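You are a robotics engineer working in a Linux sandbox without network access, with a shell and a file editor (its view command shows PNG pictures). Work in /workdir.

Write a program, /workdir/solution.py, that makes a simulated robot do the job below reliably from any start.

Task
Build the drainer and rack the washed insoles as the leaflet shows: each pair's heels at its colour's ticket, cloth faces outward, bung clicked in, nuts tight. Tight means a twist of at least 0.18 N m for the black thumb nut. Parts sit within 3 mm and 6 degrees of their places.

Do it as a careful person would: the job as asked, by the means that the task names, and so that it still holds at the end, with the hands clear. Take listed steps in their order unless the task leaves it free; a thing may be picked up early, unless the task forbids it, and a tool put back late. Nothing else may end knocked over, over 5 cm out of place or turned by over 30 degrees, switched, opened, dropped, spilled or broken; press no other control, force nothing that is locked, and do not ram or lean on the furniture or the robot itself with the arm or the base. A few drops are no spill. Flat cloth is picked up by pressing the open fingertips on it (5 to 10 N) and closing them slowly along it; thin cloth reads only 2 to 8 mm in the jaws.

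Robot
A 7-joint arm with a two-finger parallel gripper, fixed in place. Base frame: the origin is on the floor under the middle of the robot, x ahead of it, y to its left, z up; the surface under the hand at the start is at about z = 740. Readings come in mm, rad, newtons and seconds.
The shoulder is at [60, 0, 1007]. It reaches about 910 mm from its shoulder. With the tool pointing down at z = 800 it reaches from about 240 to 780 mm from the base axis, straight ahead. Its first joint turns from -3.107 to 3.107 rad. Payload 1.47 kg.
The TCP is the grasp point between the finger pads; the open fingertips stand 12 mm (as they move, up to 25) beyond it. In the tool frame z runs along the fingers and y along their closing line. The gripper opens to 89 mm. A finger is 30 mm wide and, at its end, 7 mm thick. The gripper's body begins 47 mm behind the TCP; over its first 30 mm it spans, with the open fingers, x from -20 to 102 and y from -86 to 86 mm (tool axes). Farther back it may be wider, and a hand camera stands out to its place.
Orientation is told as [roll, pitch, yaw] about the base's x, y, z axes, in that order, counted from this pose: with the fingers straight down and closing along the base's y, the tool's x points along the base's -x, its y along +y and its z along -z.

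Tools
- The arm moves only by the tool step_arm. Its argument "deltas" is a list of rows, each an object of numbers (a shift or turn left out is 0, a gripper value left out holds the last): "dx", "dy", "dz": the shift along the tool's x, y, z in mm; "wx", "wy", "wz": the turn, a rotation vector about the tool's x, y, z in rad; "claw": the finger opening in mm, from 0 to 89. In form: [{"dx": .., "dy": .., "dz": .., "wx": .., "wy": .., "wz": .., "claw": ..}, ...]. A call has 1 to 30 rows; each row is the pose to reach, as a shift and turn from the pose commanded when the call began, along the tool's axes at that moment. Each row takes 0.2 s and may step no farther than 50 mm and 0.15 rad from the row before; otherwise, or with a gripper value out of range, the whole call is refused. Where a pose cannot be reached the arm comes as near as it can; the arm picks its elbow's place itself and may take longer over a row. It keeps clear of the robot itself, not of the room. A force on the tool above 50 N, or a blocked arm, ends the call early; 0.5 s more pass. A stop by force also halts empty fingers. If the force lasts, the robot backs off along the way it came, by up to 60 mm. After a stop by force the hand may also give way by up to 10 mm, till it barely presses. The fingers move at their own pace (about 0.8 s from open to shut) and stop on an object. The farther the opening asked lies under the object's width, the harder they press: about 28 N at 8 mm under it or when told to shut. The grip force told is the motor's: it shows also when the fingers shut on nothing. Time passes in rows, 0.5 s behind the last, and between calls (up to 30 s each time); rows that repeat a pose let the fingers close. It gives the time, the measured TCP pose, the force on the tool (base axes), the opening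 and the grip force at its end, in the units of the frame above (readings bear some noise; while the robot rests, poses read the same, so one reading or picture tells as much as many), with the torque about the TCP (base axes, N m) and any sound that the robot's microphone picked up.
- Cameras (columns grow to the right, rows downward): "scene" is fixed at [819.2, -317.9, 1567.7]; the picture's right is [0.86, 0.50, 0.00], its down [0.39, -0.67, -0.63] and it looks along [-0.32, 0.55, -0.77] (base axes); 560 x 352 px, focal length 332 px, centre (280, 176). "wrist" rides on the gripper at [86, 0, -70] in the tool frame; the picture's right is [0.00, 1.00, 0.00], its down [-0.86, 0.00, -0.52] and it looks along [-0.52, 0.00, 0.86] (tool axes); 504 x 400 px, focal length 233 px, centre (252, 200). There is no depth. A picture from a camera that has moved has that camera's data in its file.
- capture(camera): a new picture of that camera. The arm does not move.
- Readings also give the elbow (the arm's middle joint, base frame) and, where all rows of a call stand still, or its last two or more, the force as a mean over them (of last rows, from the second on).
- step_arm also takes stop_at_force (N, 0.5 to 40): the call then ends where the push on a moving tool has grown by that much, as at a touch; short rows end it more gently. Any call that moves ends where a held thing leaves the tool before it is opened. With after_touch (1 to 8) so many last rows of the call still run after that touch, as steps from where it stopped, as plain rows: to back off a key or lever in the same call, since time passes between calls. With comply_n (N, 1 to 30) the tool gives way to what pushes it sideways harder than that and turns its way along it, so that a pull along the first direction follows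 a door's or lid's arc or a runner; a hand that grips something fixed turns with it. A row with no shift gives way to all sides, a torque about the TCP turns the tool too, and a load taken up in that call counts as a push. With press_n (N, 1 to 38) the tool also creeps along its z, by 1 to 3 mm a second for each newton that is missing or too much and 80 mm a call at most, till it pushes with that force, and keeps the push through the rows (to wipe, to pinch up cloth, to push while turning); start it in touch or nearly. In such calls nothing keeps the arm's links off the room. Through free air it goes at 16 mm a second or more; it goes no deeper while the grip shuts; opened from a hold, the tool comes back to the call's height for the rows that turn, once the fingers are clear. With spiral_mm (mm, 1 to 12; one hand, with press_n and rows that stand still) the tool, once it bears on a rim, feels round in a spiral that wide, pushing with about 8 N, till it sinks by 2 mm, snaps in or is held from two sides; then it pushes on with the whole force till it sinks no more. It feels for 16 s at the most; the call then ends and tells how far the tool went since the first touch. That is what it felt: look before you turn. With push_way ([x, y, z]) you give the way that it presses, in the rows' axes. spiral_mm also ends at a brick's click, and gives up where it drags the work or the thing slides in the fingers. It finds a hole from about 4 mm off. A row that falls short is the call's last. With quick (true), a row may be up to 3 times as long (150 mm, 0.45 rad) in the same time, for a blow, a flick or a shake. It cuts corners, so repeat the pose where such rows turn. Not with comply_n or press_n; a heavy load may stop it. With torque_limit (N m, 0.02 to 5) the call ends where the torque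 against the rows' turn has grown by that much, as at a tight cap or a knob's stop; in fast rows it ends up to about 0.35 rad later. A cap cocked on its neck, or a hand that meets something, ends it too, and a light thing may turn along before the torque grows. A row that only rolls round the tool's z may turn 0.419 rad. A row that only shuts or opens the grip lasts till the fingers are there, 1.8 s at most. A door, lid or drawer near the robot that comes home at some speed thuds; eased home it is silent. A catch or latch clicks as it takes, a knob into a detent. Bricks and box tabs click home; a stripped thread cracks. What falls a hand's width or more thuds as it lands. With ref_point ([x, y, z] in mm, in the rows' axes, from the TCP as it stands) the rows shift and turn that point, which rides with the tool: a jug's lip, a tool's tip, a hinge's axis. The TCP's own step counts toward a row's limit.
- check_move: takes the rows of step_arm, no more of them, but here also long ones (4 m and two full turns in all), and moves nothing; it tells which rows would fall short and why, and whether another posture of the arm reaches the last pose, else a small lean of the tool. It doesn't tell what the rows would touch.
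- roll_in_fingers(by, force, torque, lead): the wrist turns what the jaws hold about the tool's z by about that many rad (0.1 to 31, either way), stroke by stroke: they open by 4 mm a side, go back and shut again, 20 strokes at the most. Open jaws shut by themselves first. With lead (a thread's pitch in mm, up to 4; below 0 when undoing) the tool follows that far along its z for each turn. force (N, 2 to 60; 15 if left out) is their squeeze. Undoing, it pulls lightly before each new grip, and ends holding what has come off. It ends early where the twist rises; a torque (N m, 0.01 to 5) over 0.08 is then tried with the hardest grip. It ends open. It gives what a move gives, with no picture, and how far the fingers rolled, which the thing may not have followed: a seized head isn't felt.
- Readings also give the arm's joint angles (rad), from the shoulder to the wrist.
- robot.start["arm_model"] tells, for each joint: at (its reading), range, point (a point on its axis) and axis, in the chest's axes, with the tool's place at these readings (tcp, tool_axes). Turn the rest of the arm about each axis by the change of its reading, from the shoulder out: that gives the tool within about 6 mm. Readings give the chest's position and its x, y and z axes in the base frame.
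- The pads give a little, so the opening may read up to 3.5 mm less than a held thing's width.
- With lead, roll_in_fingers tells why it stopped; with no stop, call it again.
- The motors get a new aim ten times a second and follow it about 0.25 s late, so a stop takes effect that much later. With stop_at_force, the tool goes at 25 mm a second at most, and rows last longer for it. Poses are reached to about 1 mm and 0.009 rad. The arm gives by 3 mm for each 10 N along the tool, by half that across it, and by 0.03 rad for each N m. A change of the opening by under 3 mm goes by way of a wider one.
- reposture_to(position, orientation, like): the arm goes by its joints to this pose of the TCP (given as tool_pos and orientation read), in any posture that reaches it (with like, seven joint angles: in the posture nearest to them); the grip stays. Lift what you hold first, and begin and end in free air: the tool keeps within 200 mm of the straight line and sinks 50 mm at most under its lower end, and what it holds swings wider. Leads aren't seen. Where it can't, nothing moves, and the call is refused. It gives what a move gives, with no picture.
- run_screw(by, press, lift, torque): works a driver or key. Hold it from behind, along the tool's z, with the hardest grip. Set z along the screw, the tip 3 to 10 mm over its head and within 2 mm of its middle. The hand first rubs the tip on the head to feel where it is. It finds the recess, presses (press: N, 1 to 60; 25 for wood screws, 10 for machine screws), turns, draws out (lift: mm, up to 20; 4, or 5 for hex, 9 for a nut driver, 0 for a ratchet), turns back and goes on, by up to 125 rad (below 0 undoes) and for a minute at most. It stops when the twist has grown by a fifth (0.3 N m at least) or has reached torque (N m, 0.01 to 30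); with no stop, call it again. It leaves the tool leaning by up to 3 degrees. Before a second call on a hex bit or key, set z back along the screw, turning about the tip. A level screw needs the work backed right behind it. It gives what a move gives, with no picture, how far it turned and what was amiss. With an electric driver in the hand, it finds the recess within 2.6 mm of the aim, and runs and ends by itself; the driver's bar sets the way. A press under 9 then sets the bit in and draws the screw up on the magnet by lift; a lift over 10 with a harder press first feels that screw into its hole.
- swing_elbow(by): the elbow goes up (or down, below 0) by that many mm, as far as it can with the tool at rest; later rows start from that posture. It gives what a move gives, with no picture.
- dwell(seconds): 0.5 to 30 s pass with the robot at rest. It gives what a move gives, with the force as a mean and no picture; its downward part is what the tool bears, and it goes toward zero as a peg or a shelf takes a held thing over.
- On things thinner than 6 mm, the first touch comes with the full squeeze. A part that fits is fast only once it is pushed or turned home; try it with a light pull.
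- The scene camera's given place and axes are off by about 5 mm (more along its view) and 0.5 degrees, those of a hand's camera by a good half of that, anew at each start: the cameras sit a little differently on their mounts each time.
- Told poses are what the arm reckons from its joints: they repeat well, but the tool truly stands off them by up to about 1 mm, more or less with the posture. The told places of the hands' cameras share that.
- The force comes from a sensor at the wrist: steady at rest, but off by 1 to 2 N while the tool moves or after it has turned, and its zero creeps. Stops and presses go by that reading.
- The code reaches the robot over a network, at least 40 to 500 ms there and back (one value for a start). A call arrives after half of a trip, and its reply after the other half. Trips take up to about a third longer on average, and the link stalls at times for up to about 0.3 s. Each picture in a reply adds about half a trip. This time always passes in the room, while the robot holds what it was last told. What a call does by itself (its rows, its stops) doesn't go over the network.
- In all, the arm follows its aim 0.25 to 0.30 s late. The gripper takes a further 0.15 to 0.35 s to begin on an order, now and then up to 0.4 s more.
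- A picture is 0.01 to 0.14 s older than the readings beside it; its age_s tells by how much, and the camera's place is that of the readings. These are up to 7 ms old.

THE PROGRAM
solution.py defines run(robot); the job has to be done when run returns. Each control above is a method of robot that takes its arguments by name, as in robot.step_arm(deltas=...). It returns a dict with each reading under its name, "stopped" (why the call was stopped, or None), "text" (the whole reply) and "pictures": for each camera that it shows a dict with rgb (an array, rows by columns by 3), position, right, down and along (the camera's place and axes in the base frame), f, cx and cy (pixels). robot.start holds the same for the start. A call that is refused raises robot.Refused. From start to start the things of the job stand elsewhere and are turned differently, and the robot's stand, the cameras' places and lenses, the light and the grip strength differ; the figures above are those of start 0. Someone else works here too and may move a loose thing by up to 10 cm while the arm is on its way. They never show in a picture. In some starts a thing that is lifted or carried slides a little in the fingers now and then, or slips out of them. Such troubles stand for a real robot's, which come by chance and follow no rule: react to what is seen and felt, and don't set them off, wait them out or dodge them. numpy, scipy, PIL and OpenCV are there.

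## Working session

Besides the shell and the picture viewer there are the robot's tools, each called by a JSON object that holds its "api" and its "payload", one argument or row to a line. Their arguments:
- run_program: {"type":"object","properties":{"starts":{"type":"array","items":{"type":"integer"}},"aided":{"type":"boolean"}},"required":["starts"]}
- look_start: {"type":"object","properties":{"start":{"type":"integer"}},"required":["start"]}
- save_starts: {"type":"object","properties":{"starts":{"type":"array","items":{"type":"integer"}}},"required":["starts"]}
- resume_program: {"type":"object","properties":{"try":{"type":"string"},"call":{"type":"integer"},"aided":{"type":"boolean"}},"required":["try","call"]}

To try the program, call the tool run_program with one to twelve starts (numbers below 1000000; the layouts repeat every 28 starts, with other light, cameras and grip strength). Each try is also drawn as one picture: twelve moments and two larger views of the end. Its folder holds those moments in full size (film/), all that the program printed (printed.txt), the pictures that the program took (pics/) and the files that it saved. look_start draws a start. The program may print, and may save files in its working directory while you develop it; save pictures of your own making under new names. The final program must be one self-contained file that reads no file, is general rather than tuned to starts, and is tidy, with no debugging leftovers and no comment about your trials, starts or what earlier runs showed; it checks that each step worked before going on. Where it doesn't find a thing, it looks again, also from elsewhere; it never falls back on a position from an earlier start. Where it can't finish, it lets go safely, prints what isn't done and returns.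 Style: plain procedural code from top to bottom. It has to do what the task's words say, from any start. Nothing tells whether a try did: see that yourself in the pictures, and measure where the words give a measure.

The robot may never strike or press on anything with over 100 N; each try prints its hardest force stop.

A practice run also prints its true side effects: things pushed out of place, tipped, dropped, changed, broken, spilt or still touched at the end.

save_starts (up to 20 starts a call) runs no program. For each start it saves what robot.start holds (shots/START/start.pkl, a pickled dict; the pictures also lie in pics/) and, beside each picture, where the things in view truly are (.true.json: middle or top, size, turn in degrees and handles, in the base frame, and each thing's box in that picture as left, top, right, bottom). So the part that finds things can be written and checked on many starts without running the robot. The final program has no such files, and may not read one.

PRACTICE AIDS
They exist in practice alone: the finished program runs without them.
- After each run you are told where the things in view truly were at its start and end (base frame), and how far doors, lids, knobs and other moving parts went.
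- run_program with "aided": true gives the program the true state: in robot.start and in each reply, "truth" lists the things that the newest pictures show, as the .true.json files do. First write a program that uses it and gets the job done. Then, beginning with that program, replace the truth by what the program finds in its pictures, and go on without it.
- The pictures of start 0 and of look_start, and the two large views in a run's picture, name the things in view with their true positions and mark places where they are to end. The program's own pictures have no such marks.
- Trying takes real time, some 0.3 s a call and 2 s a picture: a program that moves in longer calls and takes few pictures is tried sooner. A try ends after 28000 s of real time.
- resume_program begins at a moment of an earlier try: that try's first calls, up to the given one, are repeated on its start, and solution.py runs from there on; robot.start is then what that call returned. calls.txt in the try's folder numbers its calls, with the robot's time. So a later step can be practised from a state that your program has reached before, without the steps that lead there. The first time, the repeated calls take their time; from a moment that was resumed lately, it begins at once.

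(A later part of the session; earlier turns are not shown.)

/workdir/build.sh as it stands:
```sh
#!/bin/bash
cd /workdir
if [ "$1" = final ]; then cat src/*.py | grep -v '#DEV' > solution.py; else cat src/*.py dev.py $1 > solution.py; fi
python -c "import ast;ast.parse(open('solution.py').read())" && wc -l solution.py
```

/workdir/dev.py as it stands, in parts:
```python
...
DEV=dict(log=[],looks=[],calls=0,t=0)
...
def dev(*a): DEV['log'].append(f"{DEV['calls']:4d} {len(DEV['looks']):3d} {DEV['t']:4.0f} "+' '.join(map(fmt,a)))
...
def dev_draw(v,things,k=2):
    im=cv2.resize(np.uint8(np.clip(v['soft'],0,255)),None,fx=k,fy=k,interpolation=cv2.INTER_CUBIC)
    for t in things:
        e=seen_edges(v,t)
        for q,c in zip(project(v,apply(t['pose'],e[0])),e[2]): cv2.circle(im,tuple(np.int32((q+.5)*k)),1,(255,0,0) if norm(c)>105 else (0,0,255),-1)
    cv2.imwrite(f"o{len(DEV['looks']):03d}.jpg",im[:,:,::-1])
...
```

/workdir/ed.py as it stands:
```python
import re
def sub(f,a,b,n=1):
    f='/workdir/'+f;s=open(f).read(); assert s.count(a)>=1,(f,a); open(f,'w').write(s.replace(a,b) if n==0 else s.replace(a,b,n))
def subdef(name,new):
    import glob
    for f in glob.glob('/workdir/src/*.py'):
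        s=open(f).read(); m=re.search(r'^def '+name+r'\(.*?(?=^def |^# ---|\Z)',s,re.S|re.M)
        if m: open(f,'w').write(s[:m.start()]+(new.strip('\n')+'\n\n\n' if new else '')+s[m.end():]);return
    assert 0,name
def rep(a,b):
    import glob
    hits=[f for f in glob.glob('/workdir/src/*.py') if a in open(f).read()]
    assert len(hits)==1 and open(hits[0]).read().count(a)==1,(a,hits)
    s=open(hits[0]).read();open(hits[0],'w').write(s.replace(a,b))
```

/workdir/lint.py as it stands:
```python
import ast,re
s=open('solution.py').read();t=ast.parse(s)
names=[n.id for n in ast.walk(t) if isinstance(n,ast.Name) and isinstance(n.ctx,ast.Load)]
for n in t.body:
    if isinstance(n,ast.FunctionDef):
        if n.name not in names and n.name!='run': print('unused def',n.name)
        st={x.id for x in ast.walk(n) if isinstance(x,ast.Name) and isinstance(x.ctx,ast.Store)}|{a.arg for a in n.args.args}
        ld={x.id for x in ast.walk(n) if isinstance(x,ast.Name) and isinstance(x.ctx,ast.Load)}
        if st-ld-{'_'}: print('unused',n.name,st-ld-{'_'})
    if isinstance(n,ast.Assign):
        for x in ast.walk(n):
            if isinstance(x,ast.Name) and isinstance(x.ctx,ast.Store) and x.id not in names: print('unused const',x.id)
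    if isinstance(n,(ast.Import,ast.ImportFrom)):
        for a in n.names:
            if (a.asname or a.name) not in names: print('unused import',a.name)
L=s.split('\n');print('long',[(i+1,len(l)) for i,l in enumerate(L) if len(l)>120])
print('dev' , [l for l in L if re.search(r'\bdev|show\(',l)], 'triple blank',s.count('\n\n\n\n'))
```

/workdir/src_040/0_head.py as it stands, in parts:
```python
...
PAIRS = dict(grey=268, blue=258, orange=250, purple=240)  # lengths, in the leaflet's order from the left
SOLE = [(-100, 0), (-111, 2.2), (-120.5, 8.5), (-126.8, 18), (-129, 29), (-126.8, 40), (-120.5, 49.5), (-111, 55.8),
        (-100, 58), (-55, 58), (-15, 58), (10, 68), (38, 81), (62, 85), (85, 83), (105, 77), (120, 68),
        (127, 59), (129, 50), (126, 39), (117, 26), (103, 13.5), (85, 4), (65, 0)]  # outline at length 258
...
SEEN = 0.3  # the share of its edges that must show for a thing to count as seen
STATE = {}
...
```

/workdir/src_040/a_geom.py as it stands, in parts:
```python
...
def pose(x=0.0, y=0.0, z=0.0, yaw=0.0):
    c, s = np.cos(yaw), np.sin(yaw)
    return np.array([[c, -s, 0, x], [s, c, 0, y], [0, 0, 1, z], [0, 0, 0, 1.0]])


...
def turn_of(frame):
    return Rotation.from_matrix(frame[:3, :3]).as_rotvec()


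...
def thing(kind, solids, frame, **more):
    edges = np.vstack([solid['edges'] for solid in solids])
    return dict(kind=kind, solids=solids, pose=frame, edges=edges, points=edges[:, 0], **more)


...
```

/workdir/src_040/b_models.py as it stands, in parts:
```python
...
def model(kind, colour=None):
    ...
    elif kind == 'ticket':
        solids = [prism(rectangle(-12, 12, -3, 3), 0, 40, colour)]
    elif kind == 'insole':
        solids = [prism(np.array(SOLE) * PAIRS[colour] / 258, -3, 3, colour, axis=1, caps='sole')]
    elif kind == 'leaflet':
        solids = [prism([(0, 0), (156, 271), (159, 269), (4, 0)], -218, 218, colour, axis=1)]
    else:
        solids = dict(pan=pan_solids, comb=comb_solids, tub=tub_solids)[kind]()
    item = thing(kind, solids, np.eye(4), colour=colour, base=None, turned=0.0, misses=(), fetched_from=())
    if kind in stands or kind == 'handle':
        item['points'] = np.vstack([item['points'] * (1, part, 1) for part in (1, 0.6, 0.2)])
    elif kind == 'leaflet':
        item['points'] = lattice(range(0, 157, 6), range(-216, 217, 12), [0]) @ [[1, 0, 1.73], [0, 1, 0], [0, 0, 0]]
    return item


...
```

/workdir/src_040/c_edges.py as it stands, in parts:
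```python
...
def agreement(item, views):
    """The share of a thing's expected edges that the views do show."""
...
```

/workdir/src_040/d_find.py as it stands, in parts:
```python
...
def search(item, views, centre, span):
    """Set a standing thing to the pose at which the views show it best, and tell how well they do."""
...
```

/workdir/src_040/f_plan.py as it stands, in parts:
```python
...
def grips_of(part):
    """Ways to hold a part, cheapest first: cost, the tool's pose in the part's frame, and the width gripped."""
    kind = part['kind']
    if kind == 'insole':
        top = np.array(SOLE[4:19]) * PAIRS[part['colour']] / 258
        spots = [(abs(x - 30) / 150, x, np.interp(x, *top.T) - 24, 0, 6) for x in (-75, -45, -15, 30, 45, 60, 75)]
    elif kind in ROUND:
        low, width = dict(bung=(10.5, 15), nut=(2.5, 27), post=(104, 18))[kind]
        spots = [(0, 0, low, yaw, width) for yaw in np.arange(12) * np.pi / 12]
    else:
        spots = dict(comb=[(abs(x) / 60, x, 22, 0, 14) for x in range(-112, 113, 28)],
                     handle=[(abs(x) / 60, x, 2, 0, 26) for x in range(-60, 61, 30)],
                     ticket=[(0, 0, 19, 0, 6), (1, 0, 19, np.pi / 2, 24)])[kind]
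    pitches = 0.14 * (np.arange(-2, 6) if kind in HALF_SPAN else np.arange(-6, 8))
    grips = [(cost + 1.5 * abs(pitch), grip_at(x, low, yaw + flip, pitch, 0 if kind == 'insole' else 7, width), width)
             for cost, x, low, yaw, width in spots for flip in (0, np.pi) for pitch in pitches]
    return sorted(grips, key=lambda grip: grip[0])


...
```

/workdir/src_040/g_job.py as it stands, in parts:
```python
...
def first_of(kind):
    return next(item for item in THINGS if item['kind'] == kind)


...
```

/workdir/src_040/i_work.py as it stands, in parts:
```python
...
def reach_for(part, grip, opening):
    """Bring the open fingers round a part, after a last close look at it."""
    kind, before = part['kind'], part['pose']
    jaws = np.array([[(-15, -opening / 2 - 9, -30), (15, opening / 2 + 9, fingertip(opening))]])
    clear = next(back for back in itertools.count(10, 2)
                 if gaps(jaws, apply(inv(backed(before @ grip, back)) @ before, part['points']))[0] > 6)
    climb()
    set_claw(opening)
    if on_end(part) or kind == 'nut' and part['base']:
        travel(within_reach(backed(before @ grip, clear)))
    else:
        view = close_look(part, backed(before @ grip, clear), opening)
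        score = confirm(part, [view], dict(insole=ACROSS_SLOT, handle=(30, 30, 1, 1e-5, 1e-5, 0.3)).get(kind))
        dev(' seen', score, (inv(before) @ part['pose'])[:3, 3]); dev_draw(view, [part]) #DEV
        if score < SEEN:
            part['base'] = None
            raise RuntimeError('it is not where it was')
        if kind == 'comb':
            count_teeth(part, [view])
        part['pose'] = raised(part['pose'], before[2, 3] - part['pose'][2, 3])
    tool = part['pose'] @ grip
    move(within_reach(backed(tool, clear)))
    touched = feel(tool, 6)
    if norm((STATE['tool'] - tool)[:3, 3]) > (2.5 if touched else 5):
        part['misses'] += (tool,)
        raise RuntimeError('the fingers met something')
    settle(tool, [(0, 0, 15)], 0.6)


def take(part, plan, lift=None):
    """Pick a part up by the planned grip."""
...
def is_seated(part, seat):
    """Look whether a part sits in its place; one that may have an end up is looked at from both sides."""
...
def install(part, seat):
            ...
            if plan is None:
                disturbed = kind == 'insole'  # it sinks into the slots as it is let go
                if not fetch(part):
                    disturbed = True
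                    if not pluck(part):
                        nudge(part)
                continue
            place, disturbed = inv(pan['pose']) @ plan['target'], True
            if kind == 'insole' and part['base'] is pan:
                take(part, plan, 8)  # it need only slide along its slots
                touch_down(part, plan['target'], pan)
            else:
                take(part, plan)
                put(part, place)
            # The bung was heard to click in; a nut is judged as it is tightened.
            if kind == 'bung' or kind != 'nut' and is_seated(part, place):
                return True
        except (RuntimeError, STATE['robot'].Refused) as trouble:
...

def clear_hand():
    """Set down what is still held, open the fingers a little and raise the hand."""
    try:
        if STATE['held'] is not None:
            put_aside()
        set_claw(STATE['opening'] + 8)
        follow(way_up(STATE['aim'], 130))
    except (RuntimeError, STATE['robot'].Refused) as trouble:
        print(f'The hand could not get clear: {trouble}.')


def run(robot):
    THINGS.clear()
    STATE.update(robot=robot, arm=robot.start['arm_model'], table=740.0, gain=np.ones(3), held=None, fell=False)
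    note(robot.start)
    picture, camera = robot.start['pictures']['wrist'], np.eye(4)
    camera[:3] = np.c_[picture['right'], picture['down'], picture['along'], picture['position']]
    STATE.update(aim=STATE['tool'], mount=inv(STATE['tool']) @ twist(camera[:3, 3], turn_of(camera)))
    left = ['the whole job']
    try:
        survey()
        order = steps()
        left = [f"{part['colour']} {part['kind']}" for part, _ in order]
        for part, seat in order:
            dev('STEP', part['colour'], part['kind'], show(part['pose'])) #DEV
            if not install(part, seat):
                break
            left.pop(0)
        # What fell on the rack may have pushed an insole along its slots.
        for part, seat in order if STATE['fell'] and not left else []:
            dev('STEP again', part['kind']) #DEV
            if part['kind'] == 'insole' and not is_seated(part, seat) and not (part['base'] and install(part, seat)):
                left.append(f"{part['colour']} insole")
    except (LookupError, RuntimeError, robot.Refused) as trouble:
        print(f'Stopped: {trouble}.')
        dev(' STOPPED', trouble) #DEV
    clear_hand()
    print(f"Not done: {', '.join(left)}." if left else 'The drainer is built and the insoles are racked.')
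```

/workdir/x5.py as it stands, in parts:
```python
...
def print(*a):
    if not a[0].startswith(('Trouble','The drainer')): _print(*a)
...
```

View /workdir/v/a.png

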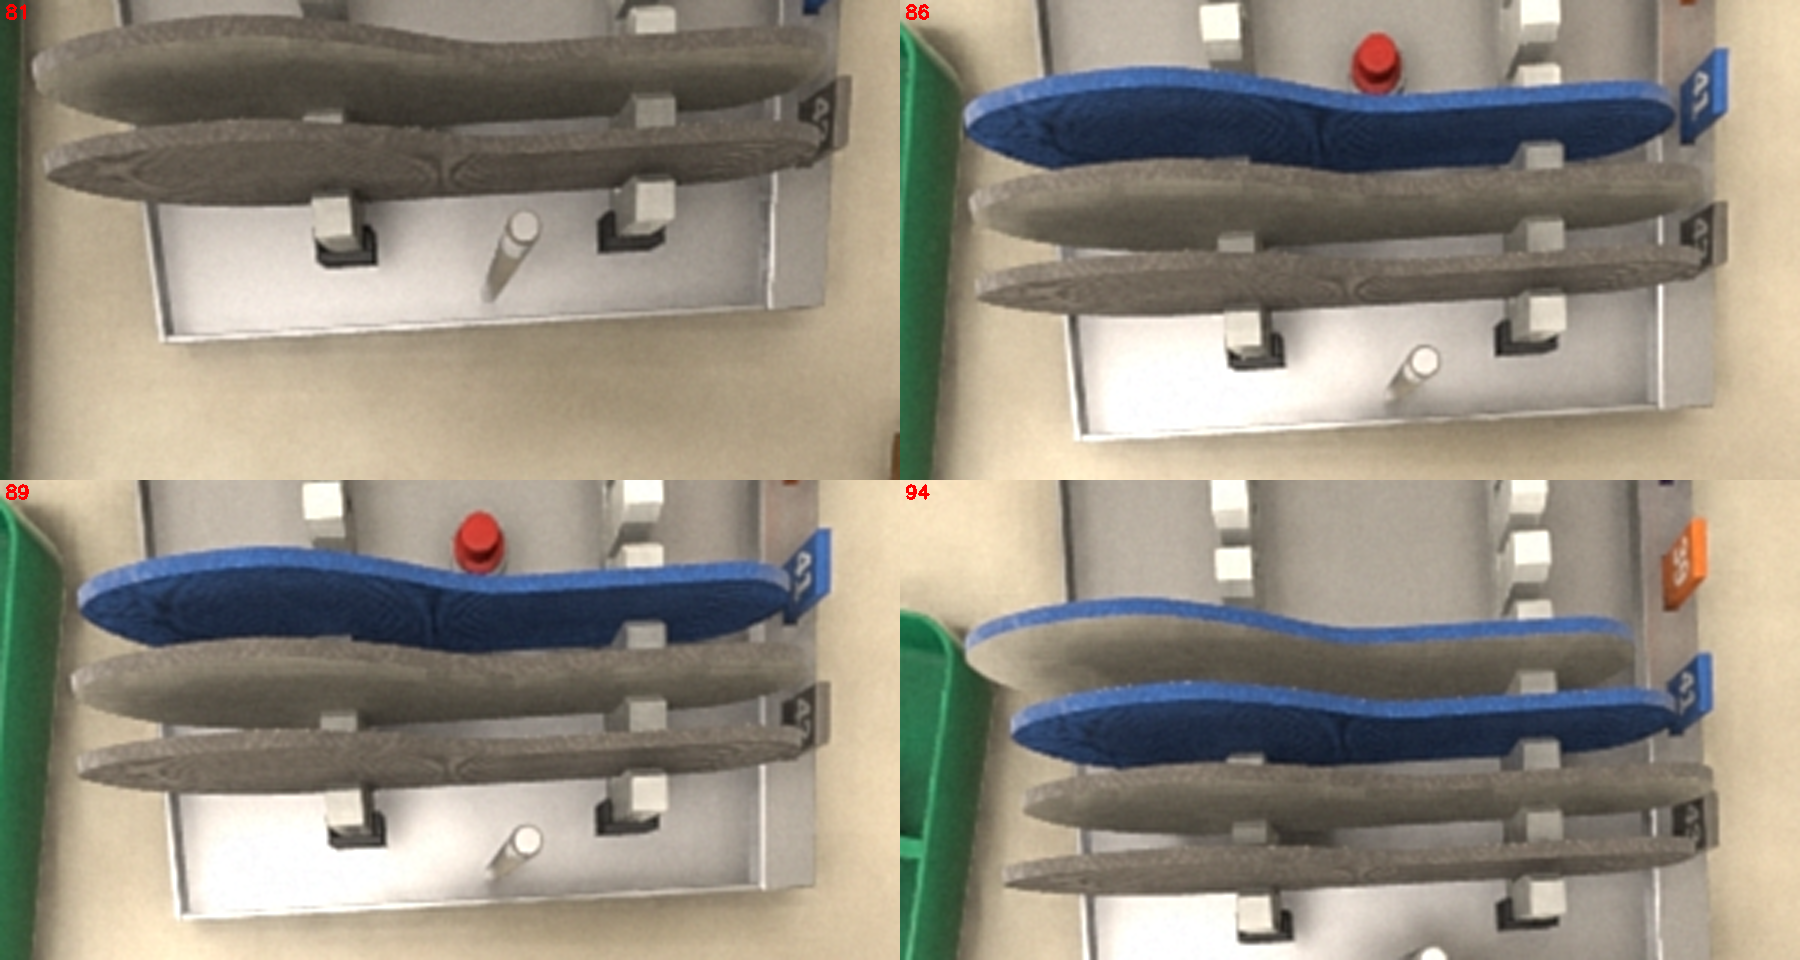

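```bash
cd /workdir && export OMP_NUM_THREADS=1 && grep -A14 -m1 'STEP blue insole' runs/039_start401/log.txt | grep -v settle | cut -c1-170; cat > t70.py <<'EOF'
exec(open('h.py').read())
import re,collections
S=np.float32(SOLE);m=cv2.moments(S);print('centroid',m['m10']/m['m00'],m['m01']/m['m00'])
rows=[]
for f in sorted(glob.glob('runs/0[23]*/log.txt')):
    L=open(f).read().split('\n');cur=None
    for l in L:
        if ' STEP ' in l: cur={} if 'insole' in l and 'again' not in l else None
        elif cur is None: continue
        elif 'TROUBLE' in l: cur=None
        elif ' plan ' in l:
            m=re.search(r'\(\[ ?(\S+) +(\S+) +(\S+?) *\] (\S+)',l)
            if m: cur['x']=float(m[1]);cur['p']=float(m[4])
        elif ' home ' in l: cur['h']=float(l.split()[-1])
        elif ' placed ' in l and 'x' in cur and 'h' in cur:
            m=re.search(r'placed (\S+) \[ ?(\S+)',l);rows.append((f.split('/')[1],cur['x'],cur['p'],cur['h'],float(m[2])));cur=None
R=np.array([r[1:] for r in rows]);print(len(R))
for lo,hi in((-100,-55),(-55,-28),(-28,5),(5,25),(25,36),(36,52),(52,100)):
    k=(R[:,0]>=lo)&(R[:,0]<hi)
    if k.any(): print(lo,hi,k.sum(),'off pct',np.percentile(R[k,3],[0,2,10,50,90,98,100]),'home',np.percentile(R[k,2],[50,90,98,100]))
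big=[r for r in rows if abs(r[4])>3]
for r in big: print(r)
EOF
timeout 100 python t70.py | cut -c1-150 | head -90
```

```text
 359  64  582 STEP blue insole 261.2 570.8 748.1 73.56
 362  65  585  plan 0.40 ([60. 0. 86.17] 0.00 0)
 367  66  592  seen 0.85 [-0. 0.37 -0. ]
 370  66  597  gripped 5.70
 371  66  599   carry 18 [255 266 259] [184 195 311 231 231]
 374  67  608  pan 0.78 398.2 324.5 740.1 -41.52
 378  67  618     > stopped in row 9: TOUCH | 
 378  67  618  felt 0.29 0.40 0
 378  67  618  home 0.29
 388  69  631  placed 0.70 [ 0.84 -0.16 -0. ] [-0. -0.]
 388  69  631 STEP blue insole 73.5 626.3 748.1 73.52
 391  70  635  plan 0.32 ([45. 0. 83.67] 0.00 0)
centroid 6.371634679898332 35.98667431319474
469
-55 -28 13 off pct [-8.19 -7.1  -3.08 -0.11  0.42  0.97  1.13] home [ 0.21 10.11 26.07 30.62]
-28 5 3 off pct [-0.01  0.01  0.07  0.38  1.2   1.36  1.4 ] home [0.09 0.3  0.34 0.35]
5 25 33 off pct [-0.29 -0.23 -0.08  0.57  1.4   1.64  1.67] home [0.15 0.32 0.4  0.4 ]
25 36 73 off pct [-0.64 -0.5  -0.02  0.6   1.43  2.49  2.66] home [ 0.04  4.65 11.3  17.6 ]
36 52 142 off pct [-1.25 -0.85 -0.05  0.72  1.69  3.6   5.66] home [ 0.01  4.59 13.25 21.83]
52 100 205 off pct [-0.98 -0.76 -0.39  0.45  1.46  3.47  6.6 ] home [ 0.06  4.64 10.59 20.21]
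('021_start21', 60.0, 0.0, 12.92, 6.6)
('021_start26', -48.56, 0.14, 11.65, -3.64)
('021_start28', 45.0, 0.0, 19.12, 5.66)
('026_start138', 45.0, 0.0, 7.66, 3.07)
('026_start141', 60.0, 0.0, 9.11, 3.08)
('026_start142', -52.05, 0.28, 30.62, -8.19)
('028_start27', 45.0, 0.0, 12.98, 4.46)
('028_start31', 60.0, 0.0, 10.61, 4.76)
('028_start34', 60.0, 0.0, 10.3, 3.49)
('028_start9', 45.0, 0.0, 8.53, 3.49)
('030_start163', 60.0, 0.0, 8.94, 3.23)
('030_start163', 45.0, 0.0, 8.23, 4.12)
('030_start163', 60.0, 0.0, 20.21, 6.04)
('037_start291', 60.0, 0.0, 7.92, 3.21)
('037_start291', 60.0, 0.0, 7.18, 3.23)
('039_start415', 60.0, 0.0, 19.63, 6.08)
```

```bash
cd /workdir && diff -rq src src_040; cat > w2.py <<'EOF'
from ed import *
rep("""        top = np.array(SOLE[4:19]) * PAIRS[part['colour']] / 258
        spots = [(abs(x - 30) / 150, x, np.interp(x, *top.T) - 24, 0, 6) for x in (-75, -45, -15, 30, 45, 60, 75)]""",
"""        # Held over its centre of mass, at x = 6, it does not sag about the pads.
        top = np.array(SOLE[4:19]) * PAIRS[part['colour']] / 258
        spots = [(abs(x - 6) / 50, x, np.interp(x, *top.T) - 24, 0, 6) for x in (-75, -45, -15, 6, 30, 45, 60, 75)]""")
rep("""        dev(' seen', score, (inv(before) @ part['pose'])[:3, 3]); dev_draw(view, [part]) #DEV
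        if score < SEEN:
            part['base'] = None
            raise""",
"""        dev(' seen', score, (inv(before) @ part['pose'])[:3, 3]); dev_draw(view, [part]) #DEV
        if part['base'] is first_of('pan'):
            score = max(score, agreement(part['base'], [view]))  # it was seen in the pan just now
        # A part that has been missed here and found again may just show faintly.
        if score < SEEN * 0.7 ** part['missed']:
            part.update(base=None, missed=part['missed'] + 1)
            raise""")
rep("""    item = thing(kind, solids, np.eye(4), colour=colour, base=None, turned=0.0, misses=(), fetched_from=())""",
"""    item = thing(kind, solids, np.eye(4), colour=colour, base=None, turned=0.0, unseen=0, misses=(), fetched_from=())""")
rep("""        # A part that has been missed here and found again may just show faintly.
        if score < SEEN * 0.7 ** part['missed']:
            part.update(base=None, missed=part['missed'] + 1)""",
"""        # A part that went unseen from here and was then found again may just show faintly.
        if score < SEEN * 0.7 ** part['unseen']:
            part.update(base=None, unseen=part['unseen'] + 1)""")
rep("""    part['base'] = None
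    STATE.update(held=part, width=thinnest,""","""    part.update(base=None, unseen=0)
    STATE.update(held=part, width=thinnest,""")
rep("""            if kind == 'insole' and part['base'] is pan:
                take(part, plan, 8)""","""            offset = inv(plan['target']) @ part['pose']
            if kind == 'insole' and norm(offset[1:3, 3]) < 8 and norm(turn_of(offset)) < 0.2:
                take(part, plan, 8)""")
rep('''def clear_hand():''','''def review(rack):
    """Look at the racked insoles again and bring back any that later work has pushed; name those that stay amiss."""
    STATE['fell'] = False
    dev('STEP again') #DEV
    return [f"{part['colour']} insole" for part, seat in rack if not (is_seated(part, seat) or install(part, seat))]


def clear_hand():''')
rep("""        for part, seat in order:
            dev('STEP', part""","""        rack = [(part, seat) for part, seat in order if part['kind'] == 'insole']
        for part, seat in order:
            dev('STEP', part""")
rep("""            left.pop(0)
        # What fell on the rack may have pushed an insole along its slots.
        for part, seat in order if STATE['fell'] and not left else []:
            dev('STEP again', part['kind']) #DEV
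            if part['kind'] == 'insole' and not is_seated(part, seat) and not (part['base'] and install(part, seat)):
                left.append(f"{part['colour']} insole")
""","""            left.pop(0)
            if part is rack[-1][0] or STATE['fell'] and part['kind'] in ('post', 'handle', 'nut'):
                left += review(rack)
""")
EOF
python w2.py && grep -n "def agreement" -A8 src/*.py | cut -c1-170 && grep -h -A3 'STEP again insole' runs/03[79]_*/log.txt | grep placed | awk '{print $5}' | sort -n | head -8 | tr '\n' ' '
cat > x6.py <<'EOF'

_install=install
def install(part,seat):
    n=part['n']=part.get('n',0)+1
    if part['kind']=='insole':
        x=round(seat[0,3])
        if x==-70 and n<=2: seat=seat@pose(-8)
        if x==14 and n==1: seat=seat@pose(9)
    if part['kind']=='nut' and seat[0,3]>0: STATE['fell']=True
    return _install(part,seat)
EOF
./build.sh final && python lint.py && ./build.sh x6.py
```

```text
src/c_edges.py:126:def agreement(item, views):
src/c_edges.py-127-    """The share of a thing's expected edges that the views do show."""
src/c_edges.py-128-    found, count = 0.0, 2
src/c_edges.py-129-    for view in views:
src/c_edges.py-130-        edges = seen_edges(view, item)
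src/c_edges.py-131-        if len(edges[0]):
src/c_edges.py-132-            step, trust = match_edges(view, item['pose'], edges, 3)
src/c_edges.py-133-            weight = np.clip(norm(edges[2], axis=1) / 105, 0.3, 1)
src/c_edges.py-134-            found, count = found + np.sum(weight * trust * np.exp(-step ** 2)), count + weight.sum()
0.59 0.62 0.63 0.63 0.65 0.65 0.65 0.66 1969 solution.py
long []
dev [] triple blank 0
2053 solution.py
```

{"api": "run_program", "payload": {
  "starts": [500,291,163],
  "aided": true
}}

```text
start 500: the program ran to its end; ended at 2249 s after 1217 calls; force stops 0; side effects: none; picture: runs/041_start500/film.png
truly, at the start (base frame, mm): drainer pan middle [521.0, 400.0, 824.0], turned 44.0 degrees; slotted comb middle [639.0, 250.0, 764.0], turned 48.0 degrees; slotted comb middle [678.0, 192.0, 764.0], turned 54.0 degrees; washed grey insole middle [243.0, 534.0, 792.0], turned -57.0 degrees; washed grey insole middle [198.0, 605.0, 792.0], turned -57.0 degrees; grey ticket middle [569.0, 25.0, 764.0], turned -47.0 degrees; washed blue insole middle [273.0, 487.0, 791.0], turned -57.0 degrees; washed blue insole middle [168.0, 653.0, 791.0], turned -57.0 degrees; blue ticket middle [508.0, 90.0, 764.0], turned -47.0 degrees; washed orange insole middle [213.0, 582.0, 789.0], turned -57.0 degrees; washed orange insole middle [258.0, 511.0, 789.0], turned -57.0 degrees; orange ticket middle [599.0, -7.0, 764.0], turned -47.0 degrees; washed purple insole middle [183.0, 629.0, 788.0], turned -57.0 degrees; washed purple insole middle [228.0, 558.0, 788.0], turned -57.0 degrees; purple ticket middle [539.0, 57.0, 764.0], turned -47.0 degrees; carrying handle middle [734.0, 159.0, 746.0], turned 48.0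 degrees
truly, at the end (base frame, mm): drainer pan middle [522.0, 400.0, 824.0], turned 44.0 degrees; slotted comb middle [564.0, 356.0, 772.0], turned 44.0 degrees; slotted comb middle [481.0, 442.0, 772.0], turned 44.0 degrees; washed grey insole middle [441.0, 342.0, 806.0], turned 44.0 degrees; washed grey insole middle [462.0, 362.0, 806.0], turned 44.0 degrees; grey ticket middle [553.0, 246.0, 770.0], turned 44.0 degrees; washed blue insole middle [481.0, 381.0, 805.0], turned 44.0 degrees; washed blue insole middle [501.0, 401.0, 805.0], turned 44.0 degrees; blue ticket middle [594.0, 285.0, 770.0], turned 44.0 degrees; washed orange insole middle [522.0, 420.0, 803.0], turned 44.0 degrees; washed orange insole middle [542.0, 440.0, 803.0], turned 44.0 degrees; orange ticket middle [635.0, 325.0, 770.0], turned 44.0 degrees; washed purple insole middle [561.0, 459.0, 802.0], turned 44.0 degrees; washed purple insole middle [583.0, 478.0, 802.0], turned 44.0 degrees; purple ticket middle [675.0, 364.0, 770.0], turned 44.0 degrees; carrying handle middle [523.0, 399.0, 889.0], turned 44.0 degrees
Trouble with the purple ticket: it slipped out of the fingers.
Trouble with the purple ticket: it has turned in the fingers.
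The drainer is built and the insoles are racked.

start 291: the program ran to its end; ended at 1876 s after 1033 calls; force stops 0; side effects: none; picture: runs/041_start291/film.png
truly, at the start (base frame, mm): drainer pan middle [536.0, -81.0, 824.0], turned 176.0 degrees; slotted comb middle [299.0, -457.0, 764.0], turned -87.0 degrees; slotted comb middle [584.0, -292.0, 764.0], turned -12.0 degrees; washed grey insole middle [495.0, 215.0, 792.0], turned -75.0 degrees; washed grey insole middle [473.0, 296.0, 792.0], turned -75.0 degrees; grey ticket middle [343.0, -347.0, 764.0], turned -90.0 degrees; washed blue insole middle [509.0, 161.0, 791.0], turned -75.0 degrees; washed blue insole middle [459.0, 350.0, 791.0], turned -75.0 degrees; blue ticket middle [343.0, -259.0, 764.0], turned -90.0 degrees; washed orange insole middle [481.0, 269.0, 789.0], turned -75.0 degrees; washed orange insole middle [502.0, 188.0, 789.0], turned -75.0 degrees; orange ticket middle [343.0, -391.0, 764.0], turned -90.0 degrees; washed purple insole middle [466.0, 323.0, 788.0], turned -75.0 degrees; washed purple insole middle [488.0, 242.0, 788.0], turned -75.0 degrees; purple ticket middle [343.0, -303.0, 764.0], turned -90.0 degrees; carrying handle middle [532.0, -363.0, 746.0], turned 0.0 degrees
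truly, at the end (base frame, mm): drainer pan middle [536.0, -81.0, 824.0], turned 176.0 degrees; slotted comb middle [541.0, -20.0, 772.0], turned -4.0 degrees; slotted comb middle [533.0, -140.0, 772.0], turned -4.0 degrees; washed grey insole middle [633.0, -102.0, 806.0], turned 176.0 degrees; washed grey insole middle [605.0, -100.0, 806.0], turned 176.0 degrees; grey ticket middle [630.0, 46.0, 770.0], turned -4.0 degrees; washed blue insole middle [577.0, -99.0, 805.0], turned 176.0 degrees; washed blue insole middle [549.0, -95.0, 805.0], turned 176.0 degrees; blue ticket middle [573.0, 50.0, 770.0], turned -4.0 degrees; washed orange insole middle [522.0, -92.0, 803.0], turned 176.0 degrees; washed orange insole middle [494.0, -93.0, 803.0], turned 176.0 degrees; orange ticket middle [518.0, 53.0, 770.0], turned -4.0 degrees; washed purple insole middle [466.0, -91.0, 802.0], turned 176.0 degrees; washed purple insole middle [437.0, -87.0, 802.0], turned 176.0 degrees; purple ticket middle [461.0, 56.0, 770.0], turned -4.0 degrees; carrying handle middle [537.0, -79.0, 889.0], turned -4.0 degrees
The drainer is built and the insoles are racked.

start 163: the program ran to its end; ended at 1828 s after 1026 calls; force stops 0; side effects: none; picture: runs/041_start163/film.png
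truly, at the start (base frame, mm): drainer pan middle [451.0, 311.0, 824.0], turned -51.0 degrees; slotted comb middle [624.0, 188.0, 764.0], turned 40.0 degrees; slotted comb middle [654.0, 150.0, 764.0], turned 48.0 degrees; washed grey insole middle [219.0, 496.0, 792.0], turned -44.0 degrees; washed grey insole middle [158.0, 554.0, 792.0], turned -44.0 degrees; grey ticket middle [575.0, -41.0, 764.0], turned -43.0 degrees; washed blue insole middle [259.0, 457.0, 791.0], turned -44.0 degrees; washed blue insole middle [118.0, 593.0, 791.0], turned -44.0 degrees; blue ticket middle [511.0, 19.0, 764.0], turned -43.0 degrees; washed orange insole middle [178.0, 535.0, 789.0], turned -44.0 degrees; washed orange insole middle [239.0, 476.0, 789.0], turned -44.0 degrees; orange ticket middle [607.0, -72.0, 764.0], turned -43.0 degrees; washed purple insole middle [138.0, 574.0, 788.0], turned -44.0 degrees; washed purple insole middle [199.0, 515.0, 788.0], turned -44.0 degrees; purple ticket middle [543.0, -11.0, 764.0], turned -43.0 degrees; carrying handle middle [702.0, 133.0, 746.0], turned 44.0 degrees
truly, at the end (base frame, mm): drainer pan middle [451.0, 311.0, 824.0], turned -51.0 degrees; slotted comb middle [404.0, 272.0, 772.0], turned 129.0 degrees; slotted comb middle [497.0, 349.0, 772.0], turned -51.0 degrees; washed grey insole middle [400.0, 396.0, 806.0], turned -51.0 degrees; washed grey insole middle [418.0, 375.0, 806.0], turned -51.0 degrees; grey ticket middle [295.0, 293.0, 770.0], turned 129.0 degrees; washed blue insole middle [436.0, 353.0, 805.0], turned -51.0 degrees; washed blue insole middle [454.0, 331.0, 805.0], turned -51.0 degrees; blue ticket middle [331.0, 250.0, 770.0], turned 129.0 degrees; washed orange insole middle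 [472.0, 309.0, 803.0], turned -51.0 degrees; washed orange insole middle [489.0, 288.0, 803.0], turned -51.0 degrees; orange ticket middle [366.0, 206.0, 770.0], turned -51.0 degrees; washed purple insole middle [506.0, 265.0, 802.0], turned -51.0 degrees; washed purple insole middle [524.0, 244.0, 802.0], turned -51.0 degrees; purple ticket middle [401.0, 162.0, 770.0], turned -51.0 degrees; carrying handle middle [450.0, 309.0, 889.0], turned -51.0 degrees
The drainer is built and the insoles are racked.
```

```bash
cd /workdir && for s in 500 291 163; do echo == $s; sed -n '/STEP grey insole/,/STEP black post/p' runs/041_start$s/log.txt | grep -E 'STEP|plan|home|placed|seen|TROUBLE' | sed -E 's/^ *[0-9]+ +[0-9]+ +[0-9]+ +//; s/STEP ([a-z]+).*/\n\1/; s/\] \[.*/]/' | tr '\n' '~' | sed 's/~~/\n/g; s/~/ | /g' | cut -c1-420; echo; tac runs/041_start$s/log.txt | sed '/STEP again/q' | tac | grep -E 'plan|home|placed|seen|TROUBLE|END' | sed -E 's/^ *[0-9]+ +[0-9]+ +[0-9]+ +//; s/\] \[.*/]/' | tr '\n' '|'; echo; done
```

```text
== 500
 | grey | plan 1.07 ([33.56 0. 83.09] -0.14 0) | seen 0.69 [ 0. -0.44 -0. ] | home 9.34 | placed 0.64 [ 3.08 -0.4 -0. ] | plan 0.99 ([33.56 0. 83.09] -0.14 0) | seen 0.61 [-0. -0.39 -0. ] | placed 0.67 [ 0.08 -0.41 -0. ]
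grey | plan 0.68 ([ 2.44 0. 72.22] 0.14 0) | seen 0.73 [ 0. -0.64 -0. ] | home -0.39 | placed 0.65 [0.11 0.25 0. ]
blue | plan 0.80 ([-1.05 0. 71.05] 0.28 0) | seen 0.70 [ 0. -0.36 0. ] | home 6.90 | placed 0.63 [ 0.02 0.05 -0. ]
blue | plan 0.72 ([ 2.44 0. 69.74] 0.14 0) | seen 0.79 [ 0. -0.44 -0. ] | home -0.09 | placed 0.62 [ 0.68 -0. 0. ]
orange | plan 0.81 ([ 2.44 0. 67.76] 0.14 0) | seen 0.86 [ 0. -0.69 0. ] | home -0.19 | placed 0.62 [ 0.19 -0.37 -0. ]
orange | plan 0.37 ([ 2.44 0. 67.76] 0.14 0) | seen 0.82 [ 0. -0.51 0. ] | home 0.10 | placed 0.69 [ 0.74 -0.52 -0. ]
purple | plan 0.69 ([ 6. 0. 63.43] 0.00 0) | seen 0.65 [-0. -0.22 0. ] | home 3.13 | placed 0.74 [0.5 0.17 0. ]
purple | plan 4.64 ([67.95 0. 82.22] -0.28 0) | seen 0.80 [ 0. -0.48 0. ] | home 0.57 | placed 0.68 [-1.24 -0.33 0. ]
again | placed 0.62 [-0.09 -0.49 -0. ] | placed 0.64 [-7.68 0.11 -0. ] | plan 0.92 ([ 6. 0. 70.38] 0.00 0) | seen 0.54 [0. 0.04 0. ] | placed 0.64 [ 0.25 -0.12 -0. ] | placed 0.73 [-0.06 -0. -0. ] | placed 0.60 [ 0.73 -0.45 -0. ] | placed 0.82 [ 8.86 -0.48 0. ] | plan 0.86 ([-1.05 0. 69.07] -0.28 0) | seen 0.57 [0. 1.79 0. ] | placed 0.80 [-0.14 -0.83 0. ] | placed 0.71 [ 0.7 -0.33 -0. ] | placed 0.73 [0.66 0.49 0. ]
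black | 

placed 0.59 [-0.03 -0.05 -0.01]|placed 0.65 [-7.45 0.38 -0. ]|plan 1.49 ([60. 0. 89.06] 0.00 0)|seen 0.24 [0. 0. 0.]|placed 0.57 [-0.58 -0.19 -0. ]|placed 0.69 [-0.15 0.11 -0. ]|placed 0.60 [ 0.54 -0.04 -0.01]|placed 0.77 [-0.04 -1.16 0.01]|placed 0.68 [ 0.59 -0.57 -0. ]|placed 0.71 [0.13 0.28 0. ]|placed 0.68 [-1.65 -0.31 0.02]|END cpu 315.82|
== 291
 | grey | plan 1.03 ([33.56 0. 83.09] -0.14 0) | seen 0.74 [ 0. 0.32 -0. ] | home -0.13 | placed 0.54 [ 0.78 -0.56 -0. ]
grey | plan 0.65 ([ 2.44 0. 72.22] 0.14 0) | seen 0.63 [ 0. -0.21 -0. ] | home 4.41 | placed 0.58 [ 0.29 -0.05 -0. ]
blue | plan 0.71 ([-1.05 0. 71.05] 0.28 0) | seen 0.74 [ 0. -0.13 0. ] | home 6.80 | placed 0.46 [ 1.68 -0.53 -0. ]
blue | plan 0.67 ([ 2.44 0. 69.74] 0.14 0) | seen 0.70 [0. 0.16 0. ] | home -0.00 | placed 0.61 [ 2.02 0.13 -0. ] | plan 0.73 ([-1.05 0. 71.05] -0.28 0) | seen 0.53 [-0. -0.12 -0. ] | placed 0.62 [ 0.1 0.1 -0. ]
orange | plan 0.72 ([ 2.44 0. 67.76] 0.14 0) | seen 0.68 [ 0. -0.05 0. ] | home 0.12 | placed 0.48 [ 1.55 0.77 -0. ]
orange | plan 0.33 ([ 2.44 0. 67.76] 0.14 0) | seen 0.69 [0. 0.2 0. ] | home 3.30 | placed 0.66 [ 1.25 0.72 -0. ]
purple | plan 0.49 ([ 6. 0. 63.43] 0.00 0) | seen 0.59 [-0. -0.08 0. ] | home 0.00 | placed 0.66 [ 0.21 1.02 -0. ]
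purple | plan 1.18 ([33.56 -0. 76.21] 0.14 0) | seen 0.53 [ 0. -0.26 0. ] | home 0.13 | placed 0.60 [-1.06 -0.22 -0. ]
again | placed 0.54 [ 0.66 0.14 -0.01] | placed 0.64 [-7.6 0.64 -0. ] | plan 0.91 ([ 6. 0. 70.38] 0.00 0) | seen 0.25 [ 0. -0. 0.] | placed 0.66 [ 0.24 -0.31 0. ] | placed 0.58 [ 0.99 0.48 -0.02] | placed 0.69 [-0.28 0.1 -0. ] | placed 0.64 [10.73 0.67 -0. ] | plan 0.98 ([-1.05 0. 69.07] -0.28 0) | seen 0.50 [-0. 0.64 -0. ] | placed 0.66 [-0.83 0.36 -0. ] | placed 0.71 [ 1.19 0.87 -0. ] | placed 0.67 [ 0.4 1.15 -0. ]
black | 

placed 0.56 [ 1.32 -0.02 -0.01]|placed 0.64 [-8. -0.14 0. ]|plan 1.41 ([60. 0. 89.06] 0.00 0)|seen 0.06 [0. 0. 0.]|placed 0.66 [-0. -0.04 -0. ]|placed 0.57 [ 1.12 -0.18 -0.03]|placed 0.69 [-0.84 0.02 -0.01]|placed 0.67 [-1.11 0.31 -0. ]|placed 0.74 [ 0.87 0.57 -0.01]|placed 0.66 [ 0.26 0.95 -0. ]|placed 0.59 [-1.05 -0.4 -0. ]|END cpu 214.18|
== 163
 | grey | plan 0.97 ([33.56 0. 83.09] -0.14 0) | seen 0.74 [ 0. -0.3 -0. ] | home 20.84 | placed 0.68 [ 2.69 0.27 -0. ] | plan 0.83 ([33.56 0. 83.09] -0.14 0) | seen 0.58 [ 0. 0.9 -0. ] | placed 0.69 [-0.3 -0.2 -0. ]
grey | plan 0.57 ([ 2.44 0. 72.22] 0.14 0) | seen 0.73 [ 0. -0.66 -0. ] | home -0.09 | placed 0.67 [ 0.59 -0.03 -0. ]
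blue | plan 0.65 ([-1.05 0. 71.05] 0.28 0) | seen 0.80 [ 0. -0.09 0. ] | home 0.31 | placed 0.70 [ 0.84 0.07 -0. ]
blue | plan 0.56 ([ 2.44 0. 69.74] 0.14 0) | seen 0.76 [ 0. -0.15 0. ] | home 0.11 | placed 0.72 [ 0.76 -0.09 -0. ]
orange | plan 0.72 ([ 2.44 0. 67.76] 0.14 0) | seen 0.84 [ 0. -0.61 0. ] | home 0.01 | placed 0.73 [ 0.15 -0.12 -0. ]
orange | plan 0.26 ([ 2.44 0. 67.76] 0.14 0) | seen 0.83 [ 0. -0.32 0. ] | home -0.09 | placed 0.79 [0.98 0.45 0. ]
purple | plan 0.52 ([ 6. 0. 63.43] 0.00 0) | seen 0.68 [-0. 0.1 0. ] | home -0.10 | placed 0.75 [-0.79 -0.03 0. ]
purple | plan 1.29 ([33.56 0. 76.21] -0.14 0) | seen 0.70 [-0. 0.2 0. ] | home 0.04 | placed 0.76 [ 0.13 -0.08 -0. ]
again | placed 0.78 [-0.31 -0.13 -0. ] | placed 0.72 [-7.53 0.49 -0. ] | plan 0.74 ([ 2.44 0. 72.22] 0.14 0) | seen 0.44 [ 0. 0.29 -0. ] | placed 0.70 [-0.08 0.12 0. ] | placed 0.76 [ 1.07 0.3 -0.01] | placed 0.72 [ 0.54 0.19 -0. ] | placed 0.82 [ 9.25 -0.15 0. ] | plan 0.67 ([-1.05 0. 69.07] 0.28 0) | seen 0.51 [ 0. 0.7 -0. ] | placed 0.82 [ 0.49 -0.14 -0. ] | placed 0.80 [ 0.95 0.57 -0. ] | placed 0.78 [-0.83 0.46 
black | 

placed 0.76 [-0.23 -0.13 -0. ]|placed 0.71 [-8.14 0.18 0. ]|plan 1.34 ([60. 0. 89.06] 0.00 0)|seen 0.43 [-0. -0.31 -0. ]|placed 0.71 [0.29 0.43 0. ]|placed 0.80 [ 0.81 0.58 -0.01]|placed 0.70 [ 0.54 -0.1 -0.01]|placed 0.81 [ 0.4 0.1 -0. ]|placed 0.78 [ 0.91 0.52 -0. ]|placed 0.78 [-0.65 0.21 -0. ]|placed 0.75 [ 0.14 -0.15 -0. ]|END cpu 191.79|
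```

```bash
cd /workdir && ./build.sh final && python lint.py && rm -rf src_042 && cp -r src src_042 && cp solution.py final_042.py && grep -c "_install" solution.py; tail -42 solution.py
```

```text
1969 solution.py
long []
dev [] triple blank 0
0


def review(rack):
    """Look at the racked insoles again and bring back any that later work has pushed; name those that stay amiss."""
    STATE['fell'] = False
    return [f"{part['colour']} insole" for part, seat in rack if not (is_seated(part, seat) or install(part, seat))]


def clear_hand():
    """Set down what is still held, open the fingers a little and raise the hand."""
    try:
        if STATE['held'] is not None:
            put_aside()
        set_claw(STATE['opening'] + 8)
        follow(way_up(STATE['aim'], 130))
    except (RuntimeError, STATE['robot'].Refused) as trouble:
        print(f'The hand could not get clear: {trouble}.')


def run(robot):
    THINGS.clear()
    STATE.update(robot=robot, arm=robot.start['arm_model'], table=740.0, gain=np.ones(3), held=None, fell=False)
    note(robot.start)
    picture, camera = robot.start['pictures']['wrist'], np.eye(4)
    camera[:3] = np.c_[picture['right'], picture['down'], picture['along'], picture['position']]
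    STATE.update(aim=STATE['tool'], mount=inv(STATE['tool']) @ twist(camera[:3, 3], turn_of(camera)))
    left = ['the whole job']
    try:
        survey()
        order = steps()
        left = [f"{part['colour']} {part['kind']}" for part, _ in order]
        rack = [(part, seat) for part, seat in order if part['kind'] == 'insole']
        for part, seat in order:
            if not install(part, seat):
                break
            left.pop(0)
            if part is rack[-1][0] or STATE['fell'] and part['kind'] in ('post', 'handle', 'nut'):
                left += review(rack)
    except (LookupError, RuntimeError, robot.Refused) as trouble:
        print(f'Stopped: {trouble}.')
    clear_hand()
    print(f"Not done: {', '.join(left)}." if left else 'The drainer is built and the insoles are racked.')
```

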